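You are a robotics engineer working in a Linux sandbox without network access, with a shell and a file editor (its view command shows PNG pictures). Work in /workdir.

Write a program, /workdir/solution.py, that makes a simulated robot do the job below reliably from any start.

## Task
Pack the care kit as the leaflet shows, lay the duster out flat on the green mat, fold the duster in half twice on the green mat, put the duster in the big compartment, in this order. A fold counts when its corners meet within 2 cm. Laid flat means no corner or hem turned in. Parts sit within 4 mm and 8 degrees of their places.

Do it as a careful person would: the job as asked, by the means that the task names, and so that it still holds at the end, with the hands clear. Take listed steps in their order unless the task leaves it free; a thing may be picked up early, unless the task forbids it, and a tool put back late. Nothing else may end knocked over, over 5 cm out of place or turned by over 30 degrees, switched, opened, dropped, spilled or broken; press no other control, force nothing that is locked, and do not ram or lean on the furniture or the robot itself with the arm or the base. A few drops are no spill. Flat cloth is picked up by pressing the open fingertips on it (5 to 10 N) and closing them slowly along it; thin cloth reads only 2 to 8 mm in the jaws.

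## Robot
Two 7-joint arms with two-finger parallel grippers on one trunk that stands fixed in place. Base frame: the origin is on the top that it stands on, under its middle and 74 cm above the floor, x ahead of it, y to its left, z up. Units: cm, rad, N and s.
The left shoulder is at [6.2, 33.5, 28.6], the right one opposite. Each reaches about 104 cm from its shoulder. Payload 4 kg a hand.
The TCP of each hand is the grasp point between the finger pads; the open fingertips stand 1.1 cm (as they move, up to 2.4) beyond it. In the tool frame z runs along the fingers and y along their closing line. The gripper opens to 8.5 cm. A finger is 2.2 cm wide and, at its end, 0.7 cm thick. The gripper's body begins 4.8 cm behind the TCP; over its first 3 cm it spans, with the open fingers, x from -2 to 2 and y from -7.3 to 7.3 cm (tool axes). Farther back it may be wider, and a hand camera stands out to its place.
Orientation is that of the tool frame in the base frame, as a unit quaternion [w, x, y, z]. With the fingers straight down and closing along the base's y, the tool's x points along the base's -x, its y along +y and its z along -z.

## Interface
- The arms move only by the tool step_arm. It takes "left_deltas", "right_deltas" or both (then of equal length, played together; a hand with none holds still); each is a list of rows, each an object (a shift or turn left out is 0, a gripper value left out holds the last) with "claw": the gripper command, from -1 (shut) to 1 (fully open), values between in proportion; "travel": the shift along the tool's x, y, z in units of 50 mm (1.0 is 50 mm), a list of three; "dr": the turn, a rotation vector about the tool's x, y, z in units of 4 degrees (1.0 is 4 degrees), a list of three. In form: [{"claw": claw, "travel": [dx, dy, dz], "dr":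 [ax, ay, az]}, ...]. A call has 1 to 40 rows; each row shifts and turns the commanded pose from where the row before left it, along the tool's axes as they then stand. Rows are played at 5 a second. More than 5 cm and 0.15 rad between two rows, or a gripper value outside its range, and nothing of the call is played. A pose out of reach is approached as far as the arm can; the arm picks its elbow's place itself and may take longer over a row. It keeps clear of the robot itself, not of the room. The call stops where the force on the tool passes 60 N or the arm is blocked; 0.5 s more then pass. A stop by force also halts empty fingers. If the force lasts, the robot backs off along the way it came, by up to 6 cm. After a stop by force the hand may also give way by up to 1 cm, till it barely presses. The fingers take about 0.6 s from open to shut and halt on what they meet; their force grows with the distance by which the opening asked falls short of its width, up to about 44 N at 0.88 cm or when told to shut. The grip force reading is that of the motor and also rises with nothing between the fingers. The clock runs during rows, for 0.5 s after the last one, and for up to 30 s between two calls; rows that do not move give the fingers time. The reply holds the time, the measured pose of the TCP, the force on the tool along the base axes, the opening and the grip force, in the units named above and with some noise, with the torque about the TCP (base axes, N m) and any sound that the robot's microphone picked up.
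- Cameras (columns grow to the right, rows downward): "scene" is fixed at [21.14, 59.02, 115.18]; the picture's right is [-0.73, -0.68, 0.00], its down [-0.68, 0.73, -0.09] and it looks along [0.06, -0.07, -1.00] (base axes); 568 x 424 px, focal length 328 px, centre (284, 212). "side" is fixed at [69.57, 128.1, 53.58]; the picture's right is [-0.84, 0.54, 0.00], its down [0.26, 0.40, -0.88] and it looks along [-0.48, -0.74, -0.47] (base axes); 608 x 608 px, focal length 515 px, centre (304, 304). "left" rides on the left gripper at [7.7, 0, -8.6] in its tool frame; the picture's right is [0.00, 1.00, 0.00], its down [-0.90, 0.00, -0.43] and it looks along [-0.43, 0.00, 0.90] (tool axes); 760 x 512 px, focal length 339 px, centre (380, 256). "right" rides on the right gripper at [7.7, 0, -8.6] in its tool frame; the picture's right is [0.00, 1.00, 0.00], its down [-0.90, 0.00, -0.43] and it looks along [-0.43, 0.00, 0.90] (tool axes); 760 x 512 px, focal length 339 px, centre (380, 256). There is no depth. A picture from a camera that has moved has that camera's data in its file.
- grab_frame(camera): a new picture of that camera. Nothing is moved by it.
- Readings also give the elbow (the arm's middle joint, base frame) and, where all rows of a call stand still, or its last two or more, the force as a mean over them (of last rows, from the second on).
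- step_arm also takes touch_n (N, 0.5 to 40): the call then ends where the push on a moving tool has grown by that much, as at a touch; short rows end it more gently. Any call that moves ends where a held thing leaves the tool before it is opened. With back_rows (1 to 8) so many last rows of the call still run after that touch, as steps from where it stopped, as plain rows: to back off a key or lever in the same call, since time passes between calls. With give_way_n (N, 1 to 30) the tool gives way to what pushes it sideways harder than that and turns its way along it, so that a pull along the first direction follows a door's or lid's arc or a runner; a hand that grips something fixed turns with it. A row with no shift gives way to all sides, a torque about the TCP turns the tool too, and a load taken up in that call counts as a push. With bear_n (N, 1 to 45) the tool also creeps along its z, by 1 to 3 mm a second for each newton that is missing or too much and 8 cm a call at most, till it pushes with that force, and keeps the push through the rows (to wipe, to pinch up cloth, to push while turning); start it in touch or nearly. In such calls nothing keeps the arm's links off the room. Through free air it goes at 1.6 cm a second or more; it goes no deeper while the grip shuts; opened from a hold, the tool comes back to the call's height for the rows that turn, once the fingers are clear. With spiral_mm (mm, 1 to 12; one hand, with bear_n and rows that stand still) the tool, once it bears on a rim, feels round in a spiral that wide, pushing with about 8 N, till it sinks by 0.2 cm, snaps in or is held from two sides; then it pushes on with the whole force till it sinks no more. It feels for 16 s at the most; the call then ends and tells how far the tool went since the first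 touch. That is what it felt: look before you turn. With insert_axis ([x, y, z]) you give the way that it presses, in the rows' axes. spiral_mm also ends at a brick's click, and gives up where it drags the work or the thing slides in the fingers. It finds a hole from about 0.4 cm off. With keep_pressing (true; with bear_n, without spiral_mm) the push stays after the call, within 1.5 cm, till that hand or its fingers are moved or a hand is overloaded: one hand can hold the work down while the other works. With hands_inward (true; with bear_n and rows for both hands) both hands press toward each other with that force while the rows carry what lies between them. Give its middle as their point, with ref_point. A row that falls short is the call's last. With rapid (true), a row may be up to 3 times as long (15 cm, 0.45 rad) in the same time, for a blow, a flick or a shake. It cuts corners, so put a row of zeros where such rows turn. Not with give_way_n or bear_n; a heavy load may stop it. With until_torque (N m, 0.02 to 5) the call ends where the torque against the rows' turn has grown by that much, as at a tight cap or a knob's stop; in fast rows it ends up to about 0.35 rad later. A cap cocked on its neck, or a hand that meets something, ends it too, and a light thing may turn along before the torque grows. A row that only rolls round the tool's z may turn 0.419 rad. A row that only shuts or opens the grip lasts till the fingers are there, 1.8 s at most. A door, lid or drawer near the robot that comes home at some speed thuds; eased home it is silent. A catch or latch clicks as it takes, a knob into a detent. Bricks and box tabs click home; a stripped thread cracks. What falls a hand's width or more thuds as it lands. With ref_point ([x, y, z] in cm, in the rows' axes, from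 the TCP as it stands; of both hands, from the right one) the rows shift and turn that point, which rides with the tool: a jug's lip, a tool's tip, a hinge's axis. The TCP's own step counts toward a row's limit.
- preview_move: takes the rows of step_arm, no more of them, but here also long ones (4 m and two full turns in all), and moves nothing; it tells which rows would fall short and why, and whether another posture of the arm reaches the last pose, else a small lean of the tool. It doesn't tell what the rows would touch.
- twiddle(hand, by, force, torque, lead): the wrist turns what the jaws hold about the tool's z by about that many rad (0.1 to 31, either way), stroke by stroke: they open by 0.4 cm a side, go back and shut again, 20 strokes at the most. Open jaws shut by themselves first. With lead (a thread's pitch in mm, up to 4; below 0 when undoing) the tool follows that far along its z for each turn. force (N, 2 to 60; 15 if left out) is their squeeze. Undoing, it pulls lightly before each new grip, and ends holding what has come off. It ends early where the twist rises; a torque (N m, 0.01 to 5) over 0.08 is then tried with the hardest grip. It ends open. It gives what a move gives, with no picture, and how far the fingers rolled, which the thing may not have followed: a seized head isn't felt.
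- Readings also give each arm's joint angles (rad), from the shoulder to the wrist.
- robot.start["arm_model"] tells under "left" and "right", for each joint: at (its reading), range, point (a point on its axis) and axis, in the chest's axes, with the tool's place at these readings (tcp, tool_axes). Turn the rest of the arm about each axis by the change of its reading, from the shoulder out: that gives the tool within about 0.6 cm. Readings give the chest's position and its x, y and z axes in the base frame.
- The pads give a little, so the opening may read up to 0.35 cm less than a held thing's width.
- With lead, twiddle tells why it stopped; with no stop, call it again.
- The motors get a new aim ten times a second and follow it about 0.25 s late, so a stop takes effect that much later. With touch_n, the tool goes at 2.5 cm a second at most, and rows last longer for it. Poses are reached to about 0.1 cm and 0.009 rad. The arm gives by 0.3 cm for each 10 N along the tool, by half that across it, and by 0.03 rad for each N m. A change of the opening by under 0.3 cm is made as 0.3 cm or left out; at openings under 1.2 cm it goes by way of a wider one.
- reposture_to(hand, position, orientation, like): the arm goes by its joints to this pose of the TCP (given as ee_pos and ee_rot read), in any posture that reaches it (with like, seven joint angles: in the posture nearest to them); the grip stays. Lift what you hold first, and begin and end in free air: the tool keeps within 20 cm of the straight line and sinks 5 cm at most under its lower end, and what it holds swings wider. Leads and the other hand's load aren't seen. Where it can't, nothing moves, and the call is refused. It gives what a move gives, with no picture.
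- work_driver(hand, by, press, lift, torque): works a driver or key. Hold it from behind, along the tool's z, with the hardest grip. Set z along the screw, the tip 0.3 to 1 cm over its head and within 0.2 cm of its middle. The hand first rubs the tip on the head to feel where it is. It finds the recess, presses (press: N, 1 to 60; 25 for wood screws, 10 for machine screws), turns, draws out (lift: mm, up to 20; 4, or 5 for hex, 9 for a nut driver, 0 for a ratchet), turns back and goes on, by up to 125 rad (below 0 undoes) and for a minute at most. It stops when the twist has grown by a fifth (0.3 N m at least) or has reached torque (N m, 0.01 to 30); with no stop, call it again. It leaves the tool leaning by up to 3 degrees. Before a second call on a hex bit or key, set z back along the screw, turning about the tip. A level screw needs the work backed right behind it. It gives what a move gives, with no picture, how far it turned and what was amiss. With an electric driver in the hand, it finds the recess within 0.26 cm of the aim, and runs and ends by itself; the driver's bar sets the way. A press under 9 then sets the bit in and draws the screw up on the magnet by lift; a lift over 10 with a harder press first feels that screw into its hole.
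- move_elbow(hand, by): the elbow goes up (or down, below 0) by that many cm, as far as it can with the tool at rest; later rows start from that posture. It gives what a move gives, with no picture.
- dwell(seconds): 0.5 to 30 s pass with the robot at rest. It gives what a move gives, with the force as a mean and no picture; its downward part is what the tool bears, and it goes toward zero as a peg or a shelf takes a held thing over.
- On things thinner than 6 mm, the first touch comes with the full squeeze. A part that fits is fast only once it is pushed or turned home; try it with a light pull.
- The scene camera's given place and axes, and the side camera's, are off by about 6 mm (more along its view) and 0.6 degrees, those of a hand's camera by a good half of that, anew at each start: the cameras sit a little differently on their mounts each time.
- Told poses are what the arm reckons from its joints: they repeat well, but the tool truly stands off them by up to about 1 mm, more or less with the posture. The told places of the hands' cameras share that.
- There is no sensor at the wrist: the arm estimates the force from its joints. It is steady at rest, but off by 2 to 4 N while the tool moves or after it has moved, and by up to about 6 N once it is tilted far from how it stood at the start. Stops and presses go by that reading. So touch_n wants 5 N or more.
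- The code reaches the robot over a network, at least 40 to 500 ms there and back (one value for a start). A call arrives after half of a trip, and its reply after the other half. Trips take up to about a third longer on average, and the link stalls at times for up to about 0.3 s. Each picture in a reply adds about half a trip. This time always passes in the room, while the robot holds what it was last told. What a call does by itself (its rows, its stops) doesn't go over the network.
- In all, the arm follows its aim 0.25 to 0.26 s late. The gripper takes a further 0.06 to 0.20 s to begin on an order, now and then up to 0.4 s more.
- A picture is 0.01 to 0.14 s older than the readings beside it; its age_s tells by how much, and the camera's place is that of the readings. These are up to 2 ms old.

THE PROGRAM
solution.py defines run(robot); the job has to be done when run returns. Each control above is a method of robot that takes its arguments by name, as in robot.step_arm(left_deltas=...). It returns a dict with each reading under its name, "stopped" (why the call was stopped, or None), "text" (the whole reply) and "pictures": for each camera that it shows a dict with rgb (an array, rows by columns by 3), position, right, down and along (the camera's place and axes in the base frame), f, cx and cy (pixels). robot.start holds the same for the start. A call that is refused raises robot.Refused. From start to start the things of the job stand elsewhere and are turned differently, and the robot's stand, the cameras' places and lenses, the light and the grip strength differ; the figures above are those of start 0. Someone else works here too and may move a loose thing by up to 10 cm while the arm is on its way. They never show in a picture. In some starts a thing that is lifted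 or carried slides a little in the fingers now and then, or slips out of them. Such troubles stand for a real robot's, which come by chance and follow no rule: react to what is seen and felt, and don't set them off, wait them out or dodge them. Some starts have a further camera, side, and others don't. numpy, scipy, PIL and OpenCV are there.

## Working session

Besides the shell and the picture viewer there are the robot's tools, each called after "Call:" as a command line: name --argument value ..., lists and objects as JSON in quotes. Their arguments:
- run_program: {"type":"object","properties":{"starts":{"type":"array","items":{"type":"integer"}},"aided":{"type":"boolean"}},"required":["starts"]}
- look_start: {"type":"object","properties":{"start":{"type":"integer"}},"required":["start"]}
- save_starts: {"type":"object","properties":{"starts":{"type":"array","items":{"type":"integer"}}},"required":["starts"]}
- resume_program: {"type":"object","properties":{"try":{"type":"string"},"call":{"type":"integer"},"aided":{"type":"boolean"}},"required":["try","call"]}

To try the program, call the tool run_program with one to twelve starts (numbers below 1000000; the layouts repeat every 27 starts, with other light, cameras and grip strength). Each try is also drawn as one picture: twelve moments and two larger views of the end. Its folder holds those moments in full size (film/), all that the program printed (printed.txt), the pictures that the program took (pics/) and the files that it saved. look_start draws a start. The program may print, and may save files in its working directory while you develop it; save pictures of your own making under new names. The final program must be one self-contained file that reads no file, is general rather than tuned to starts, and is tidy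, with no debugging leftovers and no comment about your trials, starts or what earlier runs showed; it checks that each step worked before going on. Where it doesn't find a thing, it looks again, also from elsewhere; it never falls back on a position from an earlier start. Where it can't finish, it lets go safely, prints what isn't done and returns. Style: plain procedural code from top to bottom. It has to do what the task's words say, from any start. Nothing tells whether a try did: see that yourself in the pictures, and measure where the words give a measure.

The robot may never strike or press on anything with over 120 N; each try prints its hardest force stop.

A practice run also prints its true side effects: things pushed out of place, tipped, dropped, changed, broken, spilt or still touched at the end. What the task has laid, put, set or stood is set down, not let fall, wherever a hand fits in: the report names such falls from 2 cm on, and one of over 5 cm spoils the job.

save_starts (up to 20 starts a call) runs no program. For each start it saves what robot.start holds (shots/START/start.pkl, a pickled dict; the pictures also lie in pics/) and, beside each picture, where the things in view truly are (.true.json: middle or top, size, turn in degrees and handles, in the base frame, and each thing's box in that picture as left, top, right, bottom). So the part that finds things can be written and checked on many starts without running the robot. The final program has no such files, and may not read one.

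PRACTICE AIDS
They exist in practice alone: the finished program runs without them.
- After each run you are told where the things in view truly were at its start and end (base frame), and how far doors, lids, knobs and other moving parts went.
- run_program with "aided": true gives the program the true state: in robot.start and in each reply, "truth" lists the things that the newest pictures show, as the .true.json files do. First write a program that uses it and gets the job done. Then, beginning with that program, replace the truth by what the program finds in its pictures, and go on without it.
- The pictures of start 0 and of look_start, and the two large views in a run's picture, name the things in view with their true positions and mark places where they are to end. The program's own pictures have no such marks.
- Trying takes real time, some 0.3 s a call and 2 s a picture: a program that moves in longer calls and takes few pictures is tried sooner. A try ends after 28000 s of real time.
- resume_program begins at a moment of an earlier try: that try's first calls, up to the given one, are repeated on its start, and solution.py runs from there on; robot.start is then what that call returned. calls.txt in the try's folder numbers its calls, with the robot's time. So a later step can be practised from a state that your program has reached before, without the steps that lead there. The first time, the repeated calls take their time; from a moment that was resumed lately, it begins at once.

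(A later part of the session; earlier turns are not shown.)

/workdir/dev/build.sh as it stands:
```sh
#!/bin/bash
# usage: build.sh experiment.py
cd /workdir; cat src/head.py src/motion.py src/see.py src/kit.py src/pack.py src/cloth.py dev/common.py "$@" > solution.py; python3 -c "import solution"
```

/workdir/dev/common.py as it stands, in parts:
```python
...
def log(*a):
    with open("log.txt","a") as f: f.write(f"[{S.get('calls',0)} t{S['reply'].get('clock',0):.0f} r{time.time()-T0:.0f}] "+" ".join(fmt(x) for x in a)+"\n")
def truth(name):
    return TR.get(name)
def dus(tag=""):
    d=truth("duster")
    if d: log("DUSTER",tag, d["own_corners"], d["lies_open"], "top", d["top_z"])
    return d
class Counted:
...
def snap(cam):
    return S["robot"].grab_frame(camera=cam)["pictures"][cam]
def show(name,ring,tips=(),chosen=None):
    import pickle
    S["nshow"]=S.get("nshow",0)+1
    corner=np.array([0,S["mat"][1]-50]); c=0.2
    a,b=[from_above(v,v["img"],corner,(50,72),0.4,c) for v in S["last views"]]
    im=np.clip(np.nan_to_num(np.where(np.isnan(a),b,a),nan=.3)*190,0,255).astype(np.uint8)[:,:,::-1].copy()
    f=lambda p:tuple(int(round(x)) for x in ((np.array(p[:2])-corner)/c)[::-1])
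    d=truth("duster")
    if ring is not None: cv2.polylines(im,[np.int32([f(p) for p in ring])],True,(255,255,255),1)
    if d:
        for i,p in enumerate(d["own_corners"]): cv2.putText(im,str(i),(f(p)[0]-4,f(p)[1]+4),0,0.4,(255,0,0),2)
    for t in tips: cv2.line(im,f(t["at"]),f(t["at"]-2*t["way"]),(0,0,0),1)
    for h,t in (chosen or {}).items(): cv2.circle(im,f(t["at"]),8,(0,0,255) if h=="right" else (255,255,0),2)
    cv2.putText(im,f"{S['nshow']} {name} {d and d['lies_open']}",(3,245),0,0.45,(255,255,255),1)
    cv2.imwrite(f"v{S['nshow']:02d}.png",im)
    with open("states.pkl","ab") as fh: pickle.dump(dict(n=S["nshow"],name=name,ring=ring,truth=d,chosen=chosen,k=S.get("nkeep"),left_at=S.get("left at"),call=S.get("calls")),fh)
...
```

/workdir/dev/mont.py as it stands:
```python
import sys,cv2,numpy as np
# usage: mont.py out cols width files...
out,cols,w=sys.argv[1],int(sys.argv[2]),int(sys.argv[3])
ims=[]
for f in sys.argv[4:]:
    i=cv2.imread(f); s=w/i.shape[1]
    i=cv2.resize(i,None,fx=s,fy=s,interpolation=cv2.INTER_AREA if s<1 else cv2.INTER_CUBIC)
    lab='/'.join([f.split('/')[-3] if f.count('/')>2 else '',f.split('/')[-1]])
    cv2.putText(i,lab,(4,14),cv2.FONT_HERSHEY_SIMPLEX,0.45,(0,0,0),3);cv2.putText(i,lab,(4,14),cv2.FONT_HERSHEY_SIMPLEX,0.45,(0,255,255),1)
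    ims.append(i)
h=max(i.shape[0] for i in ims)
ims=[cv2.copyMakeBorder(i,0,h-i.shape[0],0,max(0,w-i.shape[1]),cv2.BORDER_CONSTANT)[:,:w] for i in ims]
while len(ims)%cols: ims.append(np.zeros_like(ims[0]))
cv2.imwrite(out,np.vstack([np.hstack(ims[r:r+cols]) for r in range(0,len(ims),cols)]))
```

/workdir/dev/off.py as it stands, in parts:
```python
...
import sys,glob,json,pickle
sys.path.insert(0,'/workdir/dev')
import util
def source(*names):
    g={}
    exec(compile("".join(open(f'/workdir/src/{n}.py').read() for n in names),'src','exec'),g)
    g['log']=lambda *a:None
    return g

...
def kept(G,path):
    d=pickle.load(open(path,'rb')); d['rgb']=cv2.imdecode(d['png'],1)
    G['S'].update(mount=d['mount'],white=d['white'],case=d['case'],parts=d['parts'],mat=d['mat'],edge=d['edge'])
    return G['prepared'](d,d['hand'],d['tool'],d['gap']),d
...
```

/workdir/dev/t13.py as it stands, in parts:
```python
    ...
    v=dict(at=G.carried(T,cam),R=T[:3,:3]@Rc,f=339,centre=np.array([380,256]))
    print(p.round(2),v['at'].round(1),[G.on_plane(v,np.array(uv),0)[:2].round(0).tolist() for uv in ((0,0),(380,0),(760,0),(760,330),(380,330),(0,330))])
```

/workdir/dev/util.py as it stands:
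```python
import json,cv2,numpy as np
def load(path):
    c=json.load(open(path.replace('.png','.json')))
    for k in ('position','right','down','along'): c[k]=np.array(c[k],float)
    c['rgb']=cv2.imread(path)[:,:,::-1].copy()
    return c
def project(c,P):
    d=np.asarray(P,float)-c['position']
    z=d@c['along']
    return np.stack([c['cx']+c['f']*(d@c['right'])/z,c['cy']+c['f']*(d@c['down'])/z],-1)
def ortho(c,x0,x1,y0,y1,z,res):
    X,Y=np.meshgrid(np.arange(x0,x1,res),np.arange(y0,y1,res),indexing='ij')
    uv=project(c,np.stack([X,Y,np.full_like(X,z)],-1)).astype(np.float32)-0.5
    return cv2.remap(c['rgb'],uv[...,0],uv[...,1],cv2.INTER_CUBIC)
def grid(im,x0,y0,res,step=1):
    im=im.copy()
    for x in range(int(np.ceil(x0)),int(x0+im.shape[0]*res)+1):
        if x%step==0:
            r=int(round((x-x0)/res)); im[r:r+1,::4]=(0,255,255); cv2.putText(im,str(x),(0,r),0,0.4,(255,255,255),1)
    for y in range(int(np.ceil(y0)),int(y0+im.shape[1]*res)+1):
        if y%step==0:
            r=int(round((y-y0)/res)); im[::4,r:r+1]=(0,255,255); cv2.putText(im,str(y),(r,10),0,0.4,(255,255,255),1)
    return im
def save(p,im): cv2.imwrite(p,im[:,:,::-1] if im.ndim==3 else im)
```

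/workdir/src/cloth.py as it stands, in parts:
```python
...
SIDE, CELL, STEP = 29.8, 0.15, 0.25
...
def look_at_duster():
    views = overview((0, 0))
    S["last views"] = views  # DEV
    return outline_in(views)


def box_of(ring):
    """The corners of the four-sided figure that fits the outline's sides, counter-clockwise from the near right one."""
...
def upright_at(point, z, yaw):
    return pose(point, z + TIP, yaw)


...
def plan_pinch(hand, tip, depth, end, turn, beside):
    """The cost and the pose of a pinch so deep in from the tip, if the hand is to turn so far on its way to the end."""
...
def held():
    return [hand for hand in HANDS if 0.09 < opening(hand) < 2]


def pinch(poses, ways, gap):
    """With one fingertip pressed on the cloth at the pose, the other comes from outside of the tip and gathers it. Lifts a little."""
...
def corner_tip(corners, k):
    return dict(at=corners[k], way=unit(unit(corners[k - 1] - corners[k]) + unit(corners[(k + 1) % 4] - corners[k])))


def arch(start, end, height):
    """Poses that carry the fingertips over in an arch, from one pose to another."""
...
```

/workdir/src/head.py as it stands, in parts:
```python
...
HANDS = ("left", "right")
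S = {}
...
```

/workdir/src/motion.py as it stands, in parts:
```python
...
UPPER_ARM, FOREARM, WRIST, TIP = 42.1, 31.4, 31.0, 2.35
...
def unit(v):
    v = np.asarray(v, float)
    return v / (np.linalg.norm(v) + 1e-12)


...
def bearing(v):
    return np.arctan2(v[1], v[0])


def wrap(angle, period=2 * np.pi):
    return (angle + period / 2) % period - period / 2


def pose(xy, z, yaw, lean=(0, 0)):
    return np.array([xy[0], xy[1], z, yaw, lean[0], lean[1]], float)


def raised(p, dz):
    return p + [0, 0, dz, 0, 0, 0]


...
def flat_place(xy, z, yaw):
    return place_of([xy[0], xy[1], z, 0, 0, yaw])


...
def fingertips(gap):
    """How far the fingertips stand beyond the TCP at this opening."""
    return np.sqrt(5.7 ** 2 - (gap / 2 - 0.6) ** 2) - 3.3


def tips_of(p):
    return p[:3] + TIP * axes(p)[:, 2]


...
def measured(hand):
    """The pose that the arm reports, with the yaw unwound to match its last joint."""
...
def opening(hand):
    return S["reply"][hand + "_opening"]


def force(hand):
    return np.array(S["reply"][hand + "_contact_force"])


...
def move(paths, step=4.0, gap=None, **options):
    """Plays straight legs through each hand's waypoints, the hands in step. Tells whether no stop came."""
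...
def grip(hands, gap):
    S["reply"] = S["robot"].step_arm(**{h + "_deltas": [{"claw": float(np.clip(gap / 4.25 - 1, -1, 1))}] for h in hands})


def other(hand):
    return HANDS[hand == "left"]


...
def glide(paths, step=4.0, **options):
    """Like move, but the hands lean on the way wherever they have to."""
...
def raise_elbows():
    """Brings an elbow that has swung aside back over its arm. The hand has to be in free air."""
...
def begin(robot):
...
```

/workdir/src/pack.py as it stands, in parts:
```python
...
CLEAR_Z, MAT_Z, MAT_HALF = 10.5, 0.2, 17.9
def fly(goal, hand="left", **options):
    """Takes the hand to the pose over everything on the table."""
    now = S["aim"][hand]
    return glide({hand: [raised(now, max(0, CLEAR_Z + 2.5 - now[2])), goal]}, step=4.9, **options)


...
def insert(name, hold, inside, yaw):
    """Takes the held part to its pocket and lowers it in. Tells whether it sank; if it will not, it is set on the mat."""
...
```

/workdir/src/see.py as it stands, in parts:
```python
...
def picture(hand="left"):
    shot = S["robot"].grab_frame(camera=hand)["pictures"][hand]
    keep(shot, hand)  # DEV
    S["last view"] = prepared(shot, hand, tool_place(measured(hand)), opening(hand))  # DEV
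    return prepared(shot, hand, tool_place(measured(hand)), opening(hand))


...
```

```bash
cd /workdir && cat > dev/top.py <<'EOF'
"""top.py out.png x0 y0 sx sy cell cols k-files...: rectified crops"""
import sys; sys.path.insert(0,'/workdir/dev')
import off,numpy as np,cv2
G=off.source('head','motion','see')
out=sys.argv[1]; x0,y0,sx,sy,c=map(float,sys.argv[2:7]); cols=int(sys.argv[7]); T=[]
for f in sys.argv[8:]:
    v,d=off.kept(G,f)
    im=np.clip(np.nan_to_num(G['from_above'](v,v['img'],np.array([x0,y0]),(sx,sy),0.6,c),nan=.3)*215,0,255).astype(np.uint8)[:,:,::-1].copy()
    t=d['truth'].get('duster')
    if t:
        for i,p in enumerate(t['own_corners']):
            q=G['on_plane'](v,G['project'](v,np.array(p)),0.6); u=(int((q[1]-y0)/c),int((q[0]-x0)/c)); cv2.circle(im,u,2,(255,0,0),-1); cv2.putText(im,str(i),(u[0]+3,u[1]),0,0.35,(255,255,255),1)
    cv2.putText(im,f.split('_start')[1][:-4],(3,12),0,0.45,(0,255,255),1); T.append(im)
while len(T)%cols: T.append(0*T[0])
cv2.imwrite(out,np.vstack([np.hstack(T[i:i+cols]) for i in range(0,len(T),cols)]))
EOF
F=""; for s in 19 20 23 24; do F="$F $(ls runs/016_start$s/k*.pkl | tail -5 | head -4)"; done; python3 dev/top.py /tmp/a.png 8 22 22 38 0.08 4 $F; python3 dev/mont.py /tmp/b.png 4 480 $(for s in 19 20 23 24; do ls runs/016_start$s/pics/* | grep png | tail -1; done)
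```

```text
(no output)
```

View /tmp/a.png

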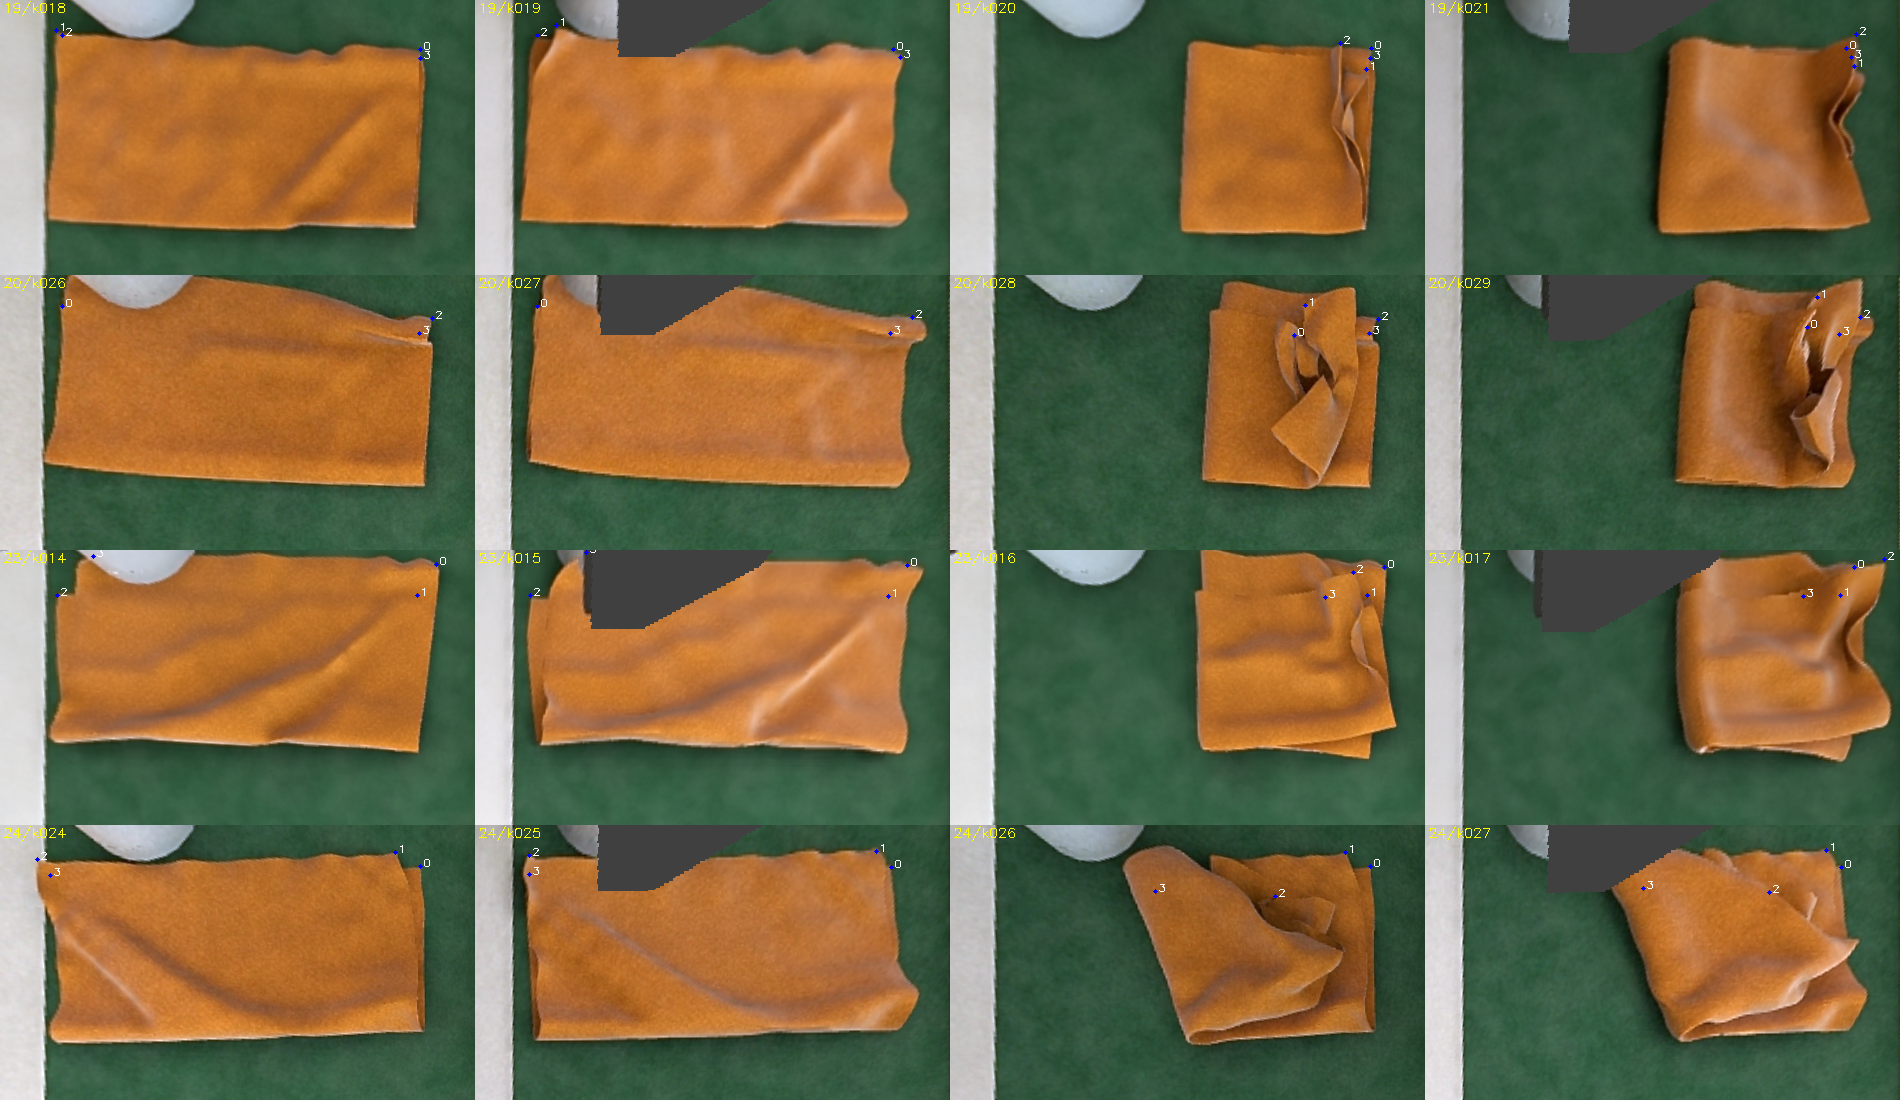

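View /tmp/b.png

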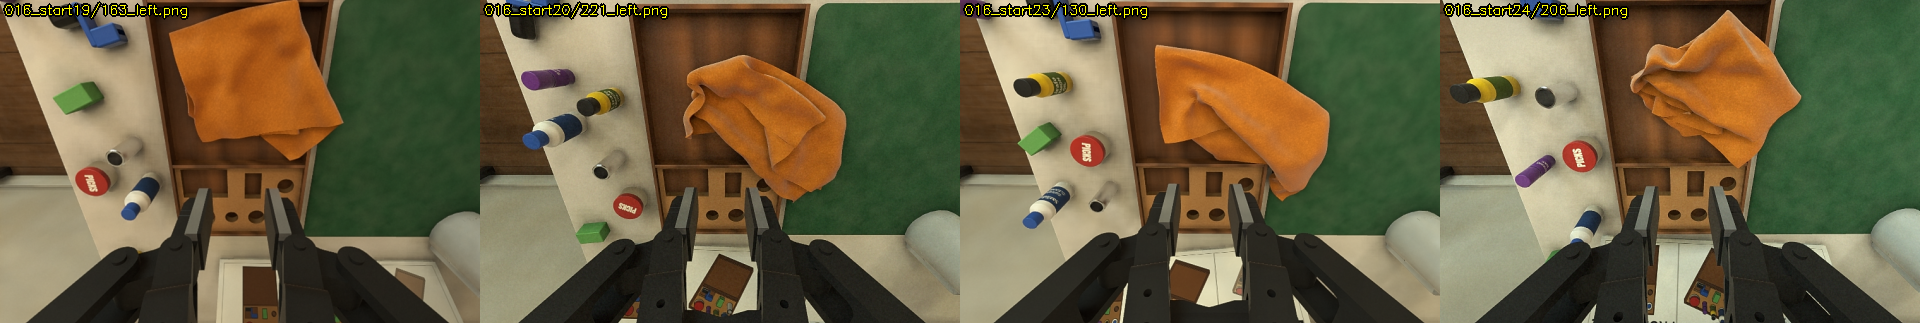

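```bash
cd /workdir && sed -n 1,40p src/kit.py | cut -c1-200; grep -n "DUSTER seen" runs/016_start{19,20,21,23,24}/log.txt | grep -E " (0.99|1.00) top" | cut -c15-200; sed -n 76,84p runs/016_start24/calls.txt | cut -c1-150; grep CASE runs/016_start{20,21,24}/log.txt
```

```text
# ---------------------------------------------------------------- the case and the parts
# A place is a 4 x 4 matrix. The case's x runs from the tray to the big compartment; a part's origin is the middle of its foot.
# A size is (length, width) for a rectangle and (diameter,) for a circle. A solid is (colour, middle, size, foot z, top z).
# A hold is the point between the fingertips, the hand's yaw on the part, the part's width there and the least height of the tips
# in the case. A part fits its pocket in so many ways, with this turn; a round one has none. Its rests are how it can lie.
CASE_SIZE, RIM_Z, TRAY_Z, FLOOR_Z, DIVIDER_X = np.array([33.0, 20.0]), 2.6, 1.8, 0.6, -3.25
COMPARTMENT = np.array([6.5, 0.0])
RESTS = {"upright": (0, 0, 0), "toppled": (0, np.pi / 2, 0), "on its side": (np.pi / 2, 0, 0), "flipped": (np.pi, 0, 0)}
ROUND = dict(turn=0, ways=0, rests=("upright", "toppled"))
PARTS = {
    "fret eraser": dict(pocket=(-6.95, -2.05), hole=(4.55, 2.55), height=2.8, turn=0, ways=2, rests=("upright", "toppled", "on its side"),
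                        holds=[((0, 0, 1.4), 0, 2.4, 2.0), ((0, 0, 1.65), np.pi / 2, 4.4, 2.7)],
                        solids=[("green", (0, 0), (4.32, 2.32), 0.06, 2.74)]),
    "string winder": dict(pocket=(-6.55, 5.35), hole=(4.95, 6.95), height=2.2, turn=-np.pi / 2, ways=1, patch=(1.3, -0.85),
                          rests=("upright", "on its side", "flipped"),
                          holds=[((1.89, -1.4, 1.0), 0, 1.9, 2.0), ((1.57, -1.4, 1.0), np.pi / 2, 3.6, 2.0)],
                          entry=[(0.3, 1.7, -0.12), (0.3, 0.75, -0.12), (-0.1, 0.72, -0.12), (-0.05, 0.3, -0.06)],
                          solids=[("blue", (1.89, -1.4), (2.86, 1.79), 0.18, 2.1), ("blue", (0.17, 0.03), (0.72, 4.24), 0.27, 2.1),
                                  ("black", (-1.79, 1.53), (2.89, 1.44), 0.31, 1.99)]),
    "steel slide": dict(ROUND, pocket=(-6.95, -7.05), hole=(2.55,), height=5.5, holds=[((0, 0, 3.0), 0, 2.4, 2.7)],
                        solids=[("bore", (0, 0), (1.88,), 5.5, 5.5), (None, (0, 0), (2.4,), 0, 5.5)], lying=[("steel", (0, 0), (2.0,), 0, 5.5)]),
    "pick tin": dict(ROUND, pocket=(-12.95, 6.45), hole=(4.75,), height=3.0, holds=[((0, 0, 1.7), 0, 4.65, 2.7)],
                     rests=("upright", "toppled", "flipped"), solids=[("red", (0, 0), (4.6,), 2.15, 2.97), (None, (0, 0), (4.5,), 0, 2.15)]),
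    "cleaner bottle": dict(ROUND, pocket=(-12.95, -7.15), hole=(3.35,), height=8.5, holds=[((0, 0, 3.7), 0, 3.2, 2.7)],
                           solids=[("blue", (0, 0), (1.86,), 7.05, 8.45), ("blue", (0, 0), (3.2,), 1.6, 5.4),
                                   (None, (0, 0), (3.1,), 5.6, 6.2), (None, (0, 0), (3.1,), 0, 1.6)]),
    "lemon oil bottle": dict(ROUND, pocket=(-12.95, -2.75), hole=(2.75,), height=7.5, holds=[((0, 0, 2.9), 0, 2.6, 2.7)],
                             solids=[("lemon", (0, 0), (2.56,), 0.08, 5.2), (None, (0, 0), (2.1,), 5.3, 5.9), ("black", (0, 0), (1.8,), 6.0, 7.45)]),
    "string wax stick": dict(ROUND, pocket=(-12.95, 1.35), hole=(2.15,), height=6.4, holds=[((0, 0, 3.5), 0, 2.0, 2.7)],
                             solids=[("purple", (0, 0), (1.93,), 0.08, 6.34)]),
}


def border(middle, size, z, count=24):
    """Points around a circle or a rectangle at the height z, counter-clockwise."""
    around = heading(np.pi / 4 + np.arange(count) * 2 * np.pi / count).T
    if len(size) == 2:
        around /= np.abs(around).max(1, keepdims=True)
    return np.c_[middle + around * size / 2, np.full(count, z)]

19/log.txt:128:[91 t239 r422] DUSTER seen [[40.70 54.60 1.50] [39.20 26.00 1.30] [10.60 27.00 0.70] [13.20 54.70 1.10]] 0.99 top 1.50
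20/log.txt:152:[107 t270 r447] DUSTER seen [[11.00 27.30 1.50] [39.30 25.70 0.30] [41.10 54.40 0.30] [12.20 55.50 0.60]] 0.99 top 1.50
20/log.txt:170:[120 t303 r498] DUSTER seen [[11.00 27.30 1.50] [39.40 25.60 0.30] [40.80 53.60 0.50] [12.30 55.60 0.60]] 0.99 top 1.50
20/log.txt:188:[133 t334 r546] DUSTER seen [[11.10 27.10 1.60] [39.60 25.50 0.30] [40.90 54.00 0.40] [12.40 55.60 0.60]] 0.99 top 1.60
20/log.txt:206:[146 t365 r594] DUSTER seen [[11.10 27.00 1.60] [39.00 26.00 0.30] [40.60 54.20 1.10] [12.40 55.60 0.60]] 1.00 top 1.60
21/log.txt:135:[94 t232 r434] DUSTER seen [[39.00 24.40 0.10] [11.00 24.00 1.00] [9.50 52.40 0.30] [37.00 52.20 1.20]] 1.00 top 1.20
21/log.txt:153:[107 t262 r481] DUSTER seen [[39.00 24.20 0.40] [11.10 24.10 1.00] [9.50 52.40 0.40] [37.30 52.10 1.10]] 0.99 top 1.20
23/log.txt:85:[65 t157 r261] DUSTER seen [[40.60 55.60 1.20] [12.70 54.10 1.30] [11.40 26.50 0.80] [40.60 26.10 0.30]] 0.99 top 1.30
24/log.txt:114:[82 t222 r379] DUSTER seen [[10.90 55.50 0.30] [40.00 56.10 1.20] [41.20 27.60 0.90] [12.20 26.80 1.40]] 1.00 top 1.40
24/log.txt:132:[95 t255 r423] DUSTER seen [[10.90 55.50 0.30] [39.50 54.90 1.20] [41.20 27.70 0.60] [12.30 26.80 1.40]] 1.00 top 1.40
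76 208.6 s step_arm
77 210.5 s step_arm
78 213.6 s step_arm
79 216.9 s step_arm
80 217.4 s grab_frame
81 221.6 s step_arm
82 222.0 s grab_frame
83 228.3 s step_arm
84 231.9 s step_arm
runs/016_start20/log.txt:[7 t14 r20] CASE [23.66 72.20] -0.10 [-0.08 -0.16 -0.32] [-0.14 -0.14 -0.03] 0.99 0.94
runs/016_start21/log.txt:[7 t13 r19] CASE [23.82 72.27] 0.08 [-0.62 0.31 -0.78] [0.33 0.39 -0.01] 0.99 0.94
runs/016_start24/log.txt:[7 t15 r19] CASE [23.68 72.46] 0.04 [-0.30 -0.09 0.44] [-0.25 0.03 0.01] 1.00 0.95
```

```bash
cd /workdir && cat > dev/bench.py <<'EOF'
import os
def corners(): return np.array(truth("duster")["own_corners"])
def rel(tag):
    c=corners(); log("HOLD",tag,{h:(opening(h),np.sort(np.linalg.norm(c-tips_of(measured(h)),axis=1))[:2]) for h in HANDS})
def ticket():
    for k in range(999):
        try: os.mkdir(f"/tmp/bench/{k}"); return k
        except FileExistsError: pass
def bench(robot):
    begin(Counted(robot)); S.update(mat=np.array([22.7,43.]),edge=45.3,case=flat_place((23.7,72.5),0,0))
def true_box():
    c=corners()[:,:2]; k=np.argsort(bearing((c-c.mean(0)).T)); return c[k],k
def tipped(point,z,yaw,lean):
    p=pose((0,0),0,yaw,lean); p[:3]=np.r_[point,z]-tips_of(p); return p
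def shifted(p,v): return p+np.r_[v,np.zeros(6-len(v))]
EOF
cat > dev/e12.py <<'EOF'
VARS=[dict(mode="flip",lean=0,z=2.5,gap=4,sweep=0),dict(mode="flip",lean=0.8,z=1.7,gap=2.5,sweep=5),dict(mode="drape",z=0.9,pat=1),dict(mode="flip",lean=0,z=1.15,gap=2.6,sweep=4.5),
      dict(mode="drape",z=2.2,pat=0),dict(mode="flip",lean=0.8,z=2.2,gap=4,sweep=5)]
def err(tag,pairs):
    c=corners(); log("ERR",tag,[np.r_[(c[a]-c[b])[:2],c[a][2],c[b][2]] for a,b in pairs],"open",truth("duster")["lies_open"])
def run(robot):
    bench(robot); v=VARS[ticket()%len(VARS)]; log("VARIANT",v); C,k=true_box(); depth=3.4; dus("start")
    ends,ways,outs,poses={}, {}, {}, {"left":upright_at(C[3],0,-np.pi/2)}
    if v["mode"]=="flip":
        for hand,a,b,turn in (("right",0,1,-np.pi/2),("left",3,2,np.pi/2)):
            tip,goal=corner_tip(C,a),corner_tip(C,b); end=goal["at"]+depth*goal["way"]
            poses[hand]=plan_pinch(hand,tip,depth,end,-turn,poses[other(hand)])[1]
            yaw=poses[hand][3]-turn; yaw+=wrap(bearing(goal["way"])-np.pi/2-yaw,np.pi)
            ends[hand]=tipped(end,v["z"],yaw,v["lean"]*goal["way"]); ways[hand]=tip["way"]; outs[hand]=-goal["way"]
        log("plan",poses,ends)
        if len(pinch(poses,ways,depth+1.4))<2: log("MISS"); return
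        rel("1"); pairs=[(k[0],k[1]),(k[3],k[2])]
        glide({h:arch(S["aim"][h],ends[h],10) for h in HANDS},step=2.5); err("held",pairs)
        grip(HANDS,v["gap"]); err("open",pairs)
        if v["sweep"]: move({h:[shifted(S["aim"][h],v["sweep"]*outs[h])] for h in HANDS},step=1)
    else:
        for hand,a in (("right",1),("left",2)):
            tip=corner_tip(C,a); poses[hand]=plan_pinch(hand,tip,depth,tip["at"],0,poses[other(hand)])[1]; ways[hand]=tip["way"]
        if len(pinch(poses,ways,depth+1.4))<2: log("MISS"); return
        rel("1"); pairs=[(k[1],k[0]),(k[2],k[3])]
        glide({h:[upright_at((x,tips_of(p)[1]),z,p[3]) for x,z in ((36,14),(30,24),(34,30),(44,31),(42,26),(33,21),(21,13))] for h,p in poses.items()},step=3)
        dus("half"); c=corners()
        for hand,b in (("right",0),("left",3)): ends[hand]=upright_at(c[k[b],:2]+depth*ways[hand],v["z"],poses[hand][3])
        glide({h:[upright_at(tips_of(p)[:2]-(dx,0),z,p[3]) for dx,z in ((11,12),(5,7.5),(1.5,4))]+[p] for h,p in ends.items()},step=2); err("held",pairs)
        grip(HANDS,3); err("open",pairs)
        if v["pat"]:
            move({h:[raised(p,3)] for h,p in ends.items()}); err("lifted",pairs); grip(HANDS,0)
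            move({h:[shifted(p,np.r_[-1.3*ways[h],dz]) for dz in (3,-0.25)] for h,p in ends.items()},step=1)
    glide({h:[raised(S["aim"][h],12)] for h in HANDS},step=3); err("END",pairs)
    picture("left"); picture("right")
EOF
rm -rf /tmp/bench; mkdir -p /tmp/bench; chmod 777 /tmp/bench; dev/build.sh dev/bench.py dev/e12.py
```

```text
(no output)
```

Call:
resume_program --try "016_start23" --call 65 --aided true

```text
start 23: the program ran to its end; ended at 181 s after 10 calls; force stops 0; side effects: none; picture: runs/017_start23/film.png
truly, at the start (base frame, cm): string wax stick middle [39.8, 98.6, 3.2], turned 98.0 degrees; cleaner bottle middle [14.5, 95.4, 4.3], turned 76.0 degrees; lemon oil bottle middle [31.7, 91.1, 3.8], turned -17.0 degrees; pick tin middle [22.6, 88.6, 1.5], turned 170.0 degrees; steel slide middle [15.1, 87.6, 2.8], turned -128.0 degrees; fret eraser middle [24.1, 95.7, 1.4], turned 34.0 degrees; string winder middle [38.9, 88.5, 1.1], turned 96.0 degrees; duster middle [28.7, 13.3, 1.9], its own corners [[19.5, 10.7, 0.6], [23.3, 15.4, 0.1], [27.4, 22.2, 0.1], [29.9, 2.2, 0.1]], 21% lying open; green mat top [22.7, 43.0, 0.2], turned 90.0 degrees; big compartment top [30.2, 72.5, 0.6], turned 90.0 degrees; leaflet middle [-9.0, 75.3, 13.3], turned 97.0 degrees; care case middle [23.7, 72.5, 1.3], turned 90.0 degrees; folded teal t-shirt middle [25.0, -12.5, 3.1], turned 91.0 degrees; folded teal t-shirt middle [24.7, -12.9, 1.0], turned 89.0 degrees
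truly, at the end (base frame, cm): string wax stick middle [39.8, 98.6, 3.2], turned 98.0 degrees; cleaner bottle middle [14.5, 95.4, 4.3], turned 76.0 degrees; lemon oil bottle middle [31.7, 91.1, 3.8], turned -17.0 degrees; pick tin middle [22.6, 88.6, 1.5], turned 170.0 degrees; steel slide middle [15.1, 87.6, 2.8], turned -128.0 degrees; fret eraser middle [24.1, 95.7, 1.4], turned 34.0 degrees; string winder middle [38.9, 88.5, 1.1], turned 96.0 degrees; duster middle [35.8, 40.9, 0.7], its own corners [[40.6, 55.5, 1.3], [38.6, 53.0, 2.4], [37.6, 27.7, 1.7], [40.5, 26.1, 0.3]], 41% lying open; green mat top [22.7, 43.0, 0.2], turned 90.0 degrees; big compartment top [30.2, 72.5, 0.6], turned 90.0 degrees; care case middle [23.7, 72.5, 1.3], turned 90.0 degrees; folded teal t-shirt middle [25.0, -12.5, 3.1], turned 91.0 degrees
```

```bash
cd /workdir; ls runs | tail -2; ls /tmp/bench; grep -v "\] move" runs/017*/log.txt | cut -c1-330
```

```text
016_start24
017_start23
0
[0 t157 r254] VARIANT {mode: flip, lean: 0, z: 2.50, gap: 4, sweep: 0}
[0 t157 r254] DUSTER start [[40.60 55.60 1.20] [12.70 54.10 1.30] [11.40 26.50 0.80] [40.60 26.10 0.30]] 0.99 top 1.30
[0 t157 r254] plan {left: [15.16 51.76 2.74 -2.35 -0.16 -0.16], right: [14.01 28.69 2.77 -3.96 -0.21 0.22]} {right: [38.21 28.52 4.85 -2.36 -0.00 0.00], left: [38.26 53.13 4.85 -3.90 -0.00 -0.00]}
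[3 t168 r266] set {left: [1.00 1.70 0.50], right: [-1.30 -0.70 1.90]}
[4 t171 r275] pinched {left: [0.19 9.20 0.19], right: [0.16 7.20 0.12]}
[5 t172 r280] HOLD 1 {left: [0.19 [0.35 22.42]], right: [0.16 [1.00 22.58]]}
[6 t177 r298] ERR held [[-2.50 2.30 3.40 0.30] [-2.10 -2.50 2.20 1.30]] open 0.41
[7 t178 r304] ERR open [[-2.90 1.80 1.90 0.30] [-2.00 -2.50 2.40 1.30]] open 0.41
[8 t180 r308] ERR END [[-2.90 1.60 1.70 0.30] [-2.00 -2.50 2.40 1.30]] open 0.41
```

Call:
resume_program --try "016_start23" --call 65 --aided true

```text
start 23: the program ran to its end; ended at 182 s after 11 calls; force stops 0; side effects: none; picture: runs/018_start23/film.png
truly, at the start (base frame, cm): string wax stick middle [39.8, 98.6, 3.2], turned 98.0 degrees; cleaner bottle middle [14.5, 95.4, 4.3], turned 76.0 degrees; lemon oil bottle middle [31.7, 91.1, 3.8], turned -17.0 degrees; pick tin middle [22.6, 88.6, 1.5], turned 170.0 degrees; steel slide middle [15.1, 87.6, 2.8], turned -128.0 degrees; fret eraser middle [24.1, 95.7, 1.4], turned 34.0 degrees; string winder middle [38.9, 88.5, 1.1], turned 96.0 degrees; duster middle [28.7, 13.3, 1.9], its own corners [[19.5, 10.7, 0.6], [23.3, 15.4, 0.1], [27.4, 22.2, 0.1], [29.9, 2.2, 0.1]], 21% lying open; green mat top [22.7, 43.0, 0.2], turned 90.0 degrees; big compartment top [30.2, 72.5, 0.6], turned 90.0 degrees; leaflet middle [-9.0, 75.3, 13.3], turned 97.0 degrees; care case middle [23.7, 72.5, 1.3], turned 90.0 degrees; folded teal t-shirt middle [25.0, -12.5, 3.1], turned 91.0 degrees; folded teal t-shirt middle [24.7, -12.9, 1.0], turned 89.0 degrees
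truly, at the end (base frame, cm): string wax stick middle [39.8, 98.6, 3.2], turned 98.0 degrees; cleaner bottle middle [14.5, 95.4, 4.3], turned 76.0 degrees; lemon oil bottle middle [31.7, 91.1, 3.8], turned -17.0 degrees; pick tin middle [22.6, 88.6, 1.5], turned 170.0 degrees; steel slide middle [15.1, 87.6, 2.8], turned -128.0 degrees; fret eraser middle [24.1, 95.7, 1.4], turned 34.0 degrees; string winder middle [38.9, 88.5, 1.1], turned 96.0 degrees; duster middle [36.1, 40.5, 0.8], its own corners [[40.9, 55.5, 1.1], [38.1, 52.7, 1.5], [38.2, 27.1, 1.5], [40.1, 26.1, 0.3]], 40% lying open; green mat top [22.7, 43.0, 0.2], turned 90.0 degrees; big compartment top [30.2, 72.5, 0.6], turned 90.0 degrees; care case middle [23.7, 72.5, 1.3], turned 90.0 degrees; folded teal t-shirt middle [25.0, -12.5, 3.1], turned 91.0 degrees; folded teal t-shirt middle [24.7, -12.9, 1.0], turned 89.0 degrees
```

Call:
resume_program --try "016_start23" --call 65 --aided true

```text
start 23: the program ran to its end; ended at 191 s after 14 calls; force stops 0; side effects: none; picture: runs/019_start23/film.png
truly, at the start (base frame, cm): string wax stick middle [39.8, 98.6, 3.2], turned 98.0 degrees; cleaner bottle middle [14.5, 95.4, 4.3], turned 76.0 degrees; lemon oil bottle middle [31.7, 91.1, 3.8], turned -17.0 degrees; pick tin middle [22.6, 88.6, 1.5], turned 170.0 degrees; steel slide middle [15.1, 87.6, 2.8], turned -128.0 degrees; fret eraser middle [24.1, 95.7, 1.4], turned 34.0 degrees; string winder middle [38.9, 88.5, 1.1], turned 96.0 degrees; duster middle [28.7, 13.3, 1.9], its own corners [[19.5, 10.7, 0.6], [23.3, 15.4, 0.1], [27.4, 22.2, 0.1], [29.9, 2.2, 0.1]], 21% lying open; green mat top [22.7, 43.0, 0.2], turned 90.0 degrees; big compartment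 top [30.2, 72.5, 0.6], turned 90.0 degrees; leaflet middle [-9.0, 75.3, 13.3], turned 97.0 degrees; care case middle [23.7, 72.5, 1.3], turned 90.0 degrees; folded teal t-shirt middle [25.0, -12.5, 3.1], turned 91.0 degrees; folded teal t-shirt middle [24.7, -12.9, 1.0], turned 89.0 degrees
truly, at the end (base frame, cm): string wax stick middle [39.8, 98.6, 3.2], turned 98.0 degrees; cleaner bottle middle [14.5, 95.4, 4.3], turned 76.0 degrees; lemon oil bottle middle [31.7, 91.1, 3.8], turned -17.0 degrees; pick tin middle [22.6, 88.6, 1.5], turned 170.0 degrees; steel slide middle [15.1, 87.6, 2.8], turned -128.0 degrees; fret eraser middle [24.1, 95.7, 1.4], turned 34.0 degrees; string winder middle [38.9, 88.5, 1.1], turned 96.0 degrees; duster middle [30.8, 41.5, 0.7], its own corners [[35.0, 52.9, 2.0], [35.8, 53.9, 1.0], [39.7, 27.7, 0.3], [38.0, 29.6, 0.5]], 50% lying open; green mat top [22.7, 43.0, 0.2], turned 90.0 degrees; big compartment top [30.2, 72.5, 0.6], turned 90.0 degrees; care case middle [23.7, 72.5, 1.3], turned 90.0 degrees
```

Call:
resume_program --try "016_start23" --call 65 --aided true

```text
start 23: the program ran to its end; ended at 183 s after 11 calls; force stops 0; side effects: none; picture: runs/020_start23/film.png
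truly, at the start (base frame, cm): string wax stick middle [39.8, 98.6, 3.2], turned 98.0 degrees; cleaner bottle middle [14.5, 95.4, 4.3], turned 76.0 degrees; lemon oil bottle middle [31.7, 91.1, 3.8], turned -17.0 degrees; pick tin middle [22.6, 88.6, 1.5], turned 170.0 degrees; steel slide middle [15.1, 87.6, 2.8], turned -128.0 degrees; fret eraser middle [24.1, 95.7, 1.4], turned 34.0 degrees; string winder middle [38.9, 88.5, 1.1], turned 96.0 degrees; duster middle [28.7, 13.3, 1.9], its own corners [[19.5, 10.7, 0.6], [23.3, 15.4, 0.1], [27.4, 22.2, 0.1], [29.9, 2.2, 0.1]], 21% lying open; green mat top [22.7, 43.0, 0.2], turned 90.0 degrees; big compartment top [30.2, 72.5, 0.6], turned 90.0 degrees; leaflet middle [-9.0, 75.3, 13.3], turned 97.0 degrees; care case middle [23.7, 72.5, 1.3], turned 90.0 degrees; folded teal t-shirt middle [25.0, -12.5, 3.1], turned 91.0 degrees; folded teal t-shirt middle [24.7, -12.9, 1.0], turned 89.0 degrees
truly, at the end (base frame, cm): string wax stick middle [39.8, 98.6, 3.2], turned 98.0 degrees; cleaner bottle middle [14.5, 95.4, 4.3], turned 76.0 degrees; lemon oil bottle middle [31.7, 91.1, 3.8], turned -17.0 degrees; pick tin middle [22.6, 88.6, 1.5], turned 170.0 degrees; steel slide middle [15.1, 87.6, 2.8], turned -128.0 degrees; fret eraser middle [24.1, 95.7, 1.4], turned 34.0 degrees; string winder middle [38.9, 88.5, 1.1], turned 96.0 degrees; duster middle [37.0, 39.4, 0.8], its own corners [[40.2, 55.5, 1.0], [40.2, 51.0, 2.6], [40.5, 24.8, 1.9], [40.8, 26.0, 0.3]], 42% lying open; green mat top [22.7, 43.0, 0.2], turned 90.0 degrees; big compartment top [30.2, 72.5, 0.6], turned 90.0 degrees; care case middle [23.7, 72.5, 1.3], turned 90.0 degrees; folded teal t-shirt middle [25.0, -12.5, 3.1], turned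 91.0 degrees; folded teal t-shirt middle [24.7, -12.9, 1.0], turned 89.0 degrees
```

```bash
cd /workdir; grep -hE "VARIANT|ERR|MISS|SHORT|half" runs/0{18,19,20}*/log.txt | cut -c1-330
```

```text
[0 t157 r0] VARIANT {mode: flip, lean: 0.80, z: 1.70, gap: 2.50, sweep: 5}
[6 t177 r45] ERR held [[-1.60 1.60 2.40 0.30] [-2.00 -2.00 1.90 1.30]] open 0.40
[7 t178 r50] ERR open [[-3.00 1.50 1.50 0.30] [-2.90 -1.80 2.10 0.40]] open 0.40
[9 t181 r55] ERR END [[-1.90 1.00 1.50 0.30] [-2.80 -2.80 1.50 1.10]] open 0.40
[0 t157 r1] VARIANT {mode: drape, z: 0.90, pat: 1}
[6 t178 r42] DUSTER half [[20.70 53.50 14.00] [35.80 53.80 1.10] [39.60 27.70 0.30] [21.00 28.60 12.90]] 0.65 top 14.00
[7 t181 r55] ERR held [[-2.40 2.50 0.80 0.30] [-2.60 -2.20 1.80 1.10]] open 0.50
[8 t183 r59] ERR open [[-1.90 2.00 0.40 0.30] [-1.70 -1.70 1.90 1.10]] open 0.50
[9 t184 r64] ERR lifted [[-1.90 2.00 0.40 0.30] [-1.10 -1.70 2.20 1.10]] open 0.50
[12 t190 r80] ERR END [[-1.70 1.90 0.50 0.30] [-0.80 -1.00 2.00 1.00]] open 0.50
[0 t157 r1] VARIANT {mode: flip, lean: 0, z: 1.15, gap: 2.60, sweep: 4.50}
[6 t177 r43] ERR held [[-2.50 2.20 2.10 0.30] [-2.10 -2.30 0.90 1.40]] open 0.42
[7 t178 r48] ERR open [[-3.30 1.60 2.30 0.30] [-3.10 -3.30 1.00 1.20]] open 0.42
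[9 t182 r59] ERR END [[-0.30 -1.20 1.90 0.30] [0.00 -4.50 2.60 1.00]] open 0.42
```

```bash
cd /workdir; python3 dev/mont.py /tmp/a.png 4 480 $(for r in 017 018 019 020; do ls runs/${r}_start23/pics/*_left.png | tail -1; done; for r in 017 018 019 020; do ls runs/${r}_start23/pics/*_right.png | tail -1; done); ls runs/017_start23/film
```

```text
00_0s.png
01_14s.png
02_27s.png
03_46s.png
04_59s.png
05_76s.png
06_90s.png
07_104s.png
08_118s.png
09_143s.png
10_166s.png
11_181s.png
```

View /tmp/a.png

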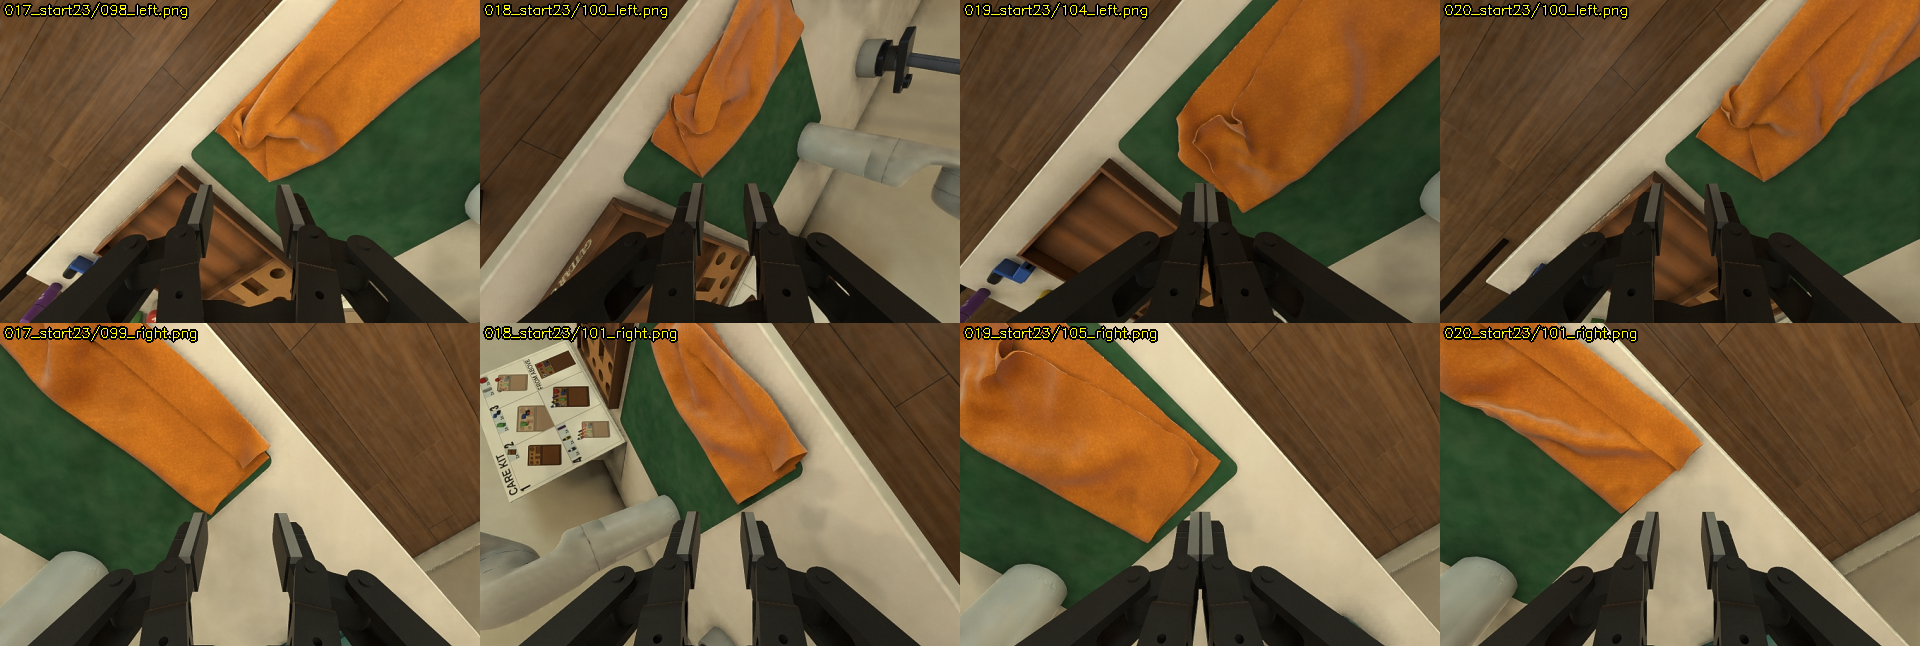

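```bash
cd /workdir && cat >> dev/bench.py <<'EOF'
def mount_from(run):
    import pickle,glob
    d=pickle.load(open(sorted(glob.glob(f"/workdir/runs/{run}/k*.pkl"))[-1],"rb")); S.update(mount=d["mount"],white=d["white"],mat=d["mat"],edge=d["edge"],case=d["case"])
def err(tag,pairs):
    c=corners(); log("ERR",tag,[np.r_[(c[a]-c[b])[:2],c[a][2],c[b][2]] for a,b in pairs],"open",truth("duster")["lies_open"],"top",truth("duster")["top_z"])
def gather(poses,gap,press=7):
    for hand in sorted(poses): fly(raised(poses[hand],10),hand,gap=gap)
    raise_elbows()
    low={h:raised(p,fingertips(gap)-TIP) for h,p in poses.items()}
    move({h:[raised(p,3),raised(p,1.5),raised(p,0.6),raised(p,0)] for h,p in low.items()})
    gaps=np.r_[gap,gap,np.linspace(gap,0,int(gap/0.7)+1)[1:],0,0]
    move({h:list(np.column_stack([np.tile(p[:2],(len(gaps),1)),p[2]-TIP+fingertips(gaps),np.tile(p[3:],(len(gaps),1))])) for h,p in poses.items()},gap=gaps,bear_n=press)
    log("pinched", {h: (opening(h), force(h)[2], measured(h)[2] - poses[h][2]) for h in poses})
    move({h: [raised(p, 2.5)] for h, p in poses.items()}, step=1)
    return held()
def lay_path(p,free,way,length,z):
    """free: where the free edge shall end; way: from it to the spine"""
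    return [upright_at(free+a*way,b,p[3]) for a,b in ((-3,length+2.5),(-1,length-1),(0.45*length,0.62*length),(0.8*length,0.25*length+0.5),(length,z))]
EOF
cat > dev/e13.py <<'EOF'
VARS=[dict(g1=5.5,g2=7,press=9,sweep=0),dict(g1=4.5,g2=5.5,press=9,sweep=3.5)]
def run(robot):
    bench(robot); mount_from("016_start23"); v=VARS[ticket()%len(VARS)]; log("VARIANT",v); _,k=true_box(); dus("start")
    C=box_of(look_at_duster()); log("box",C)
    a,b=(C[0]+C[1])/2,(C[2]+C[3])/2; u=unit(b-a)
    poses={"right":upright_at(a+1.4*u,MAT_Z,bearing(-u)),"left":upright_at(b-1.4*u,MAT_Z,bearing(-u))}
    if len(gather(poses,v["g1"]))<2: log("MISS"); return
    pairs=[(k[0],k[1]),(k[3],k[2])]; L=SIDE/2-v["g1"]/2; half=np.linalg.norm(b-a)/2-1.4
    glide({h:[raised(p,L+2.5)] for h,p in poses.items()},step=2.5); err("hang",pairs); snap("side")
    paths={h:lay_path(pose((0,0),0,-np.pi/2),np.array([22,41+s*half]),np.array([1.,0]),L,1.2) for h,s in (("left",1),("right",-1))}
    glide(paths,step=2); err("laid",pairs); grip(HANDS,2.5)
    if v["sweep"]: move({h:[shifted(S["aim"][h],(v["sweep"],0))] for h in HANDS},step=1)
    glide({h:[raised(S["aim"][h],12)] for h in HANDS},step=3); err("FOLD1",pairs)
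    ring=look_at_duster(); show("fold1",ring); C=box_of(ring); log("box",C)
    u=unit(C[2]+C[3]-C[0]-C[1]); p=upright_at(C.mean(0),MAT_Z+0.2,bearing(u)-1.5*np.pi)
    pairs=[(k[i],k[0]) for i in (1,2,3)]
    if not gather({"left":p},v["g2"],v["press"]): log("MISS"); return
    L=SIDE/2-v["g2"]/2
    glide({"left":[raised(p,L+2.5)]},step=2.5); err("hang",pairs); dus(); snap("side")
    glide({"left":lay_path(pose((0,0),0,-np.pi),np.array([31,36]),np.array([0,1.]),L,1.8)},step=2); err("laid",pairs); grip(["left"],2.8)
    if v["sweep"]: move({"left":[shifted(S["aim"]["left"],(0,v["sweep"]))]},step=1)
    glide({"left":[raised(S["aim"]["left"],12)]},step=3); err("FOLD2",pairs)
    ring=look_at_duster(); show("fold2",ring); log("box",box_of(ring))
EOF
rm -rf /tmp/bench/*; dev/build.sh dev/bench.py dev/e13.py
```

```text
(no output)
```

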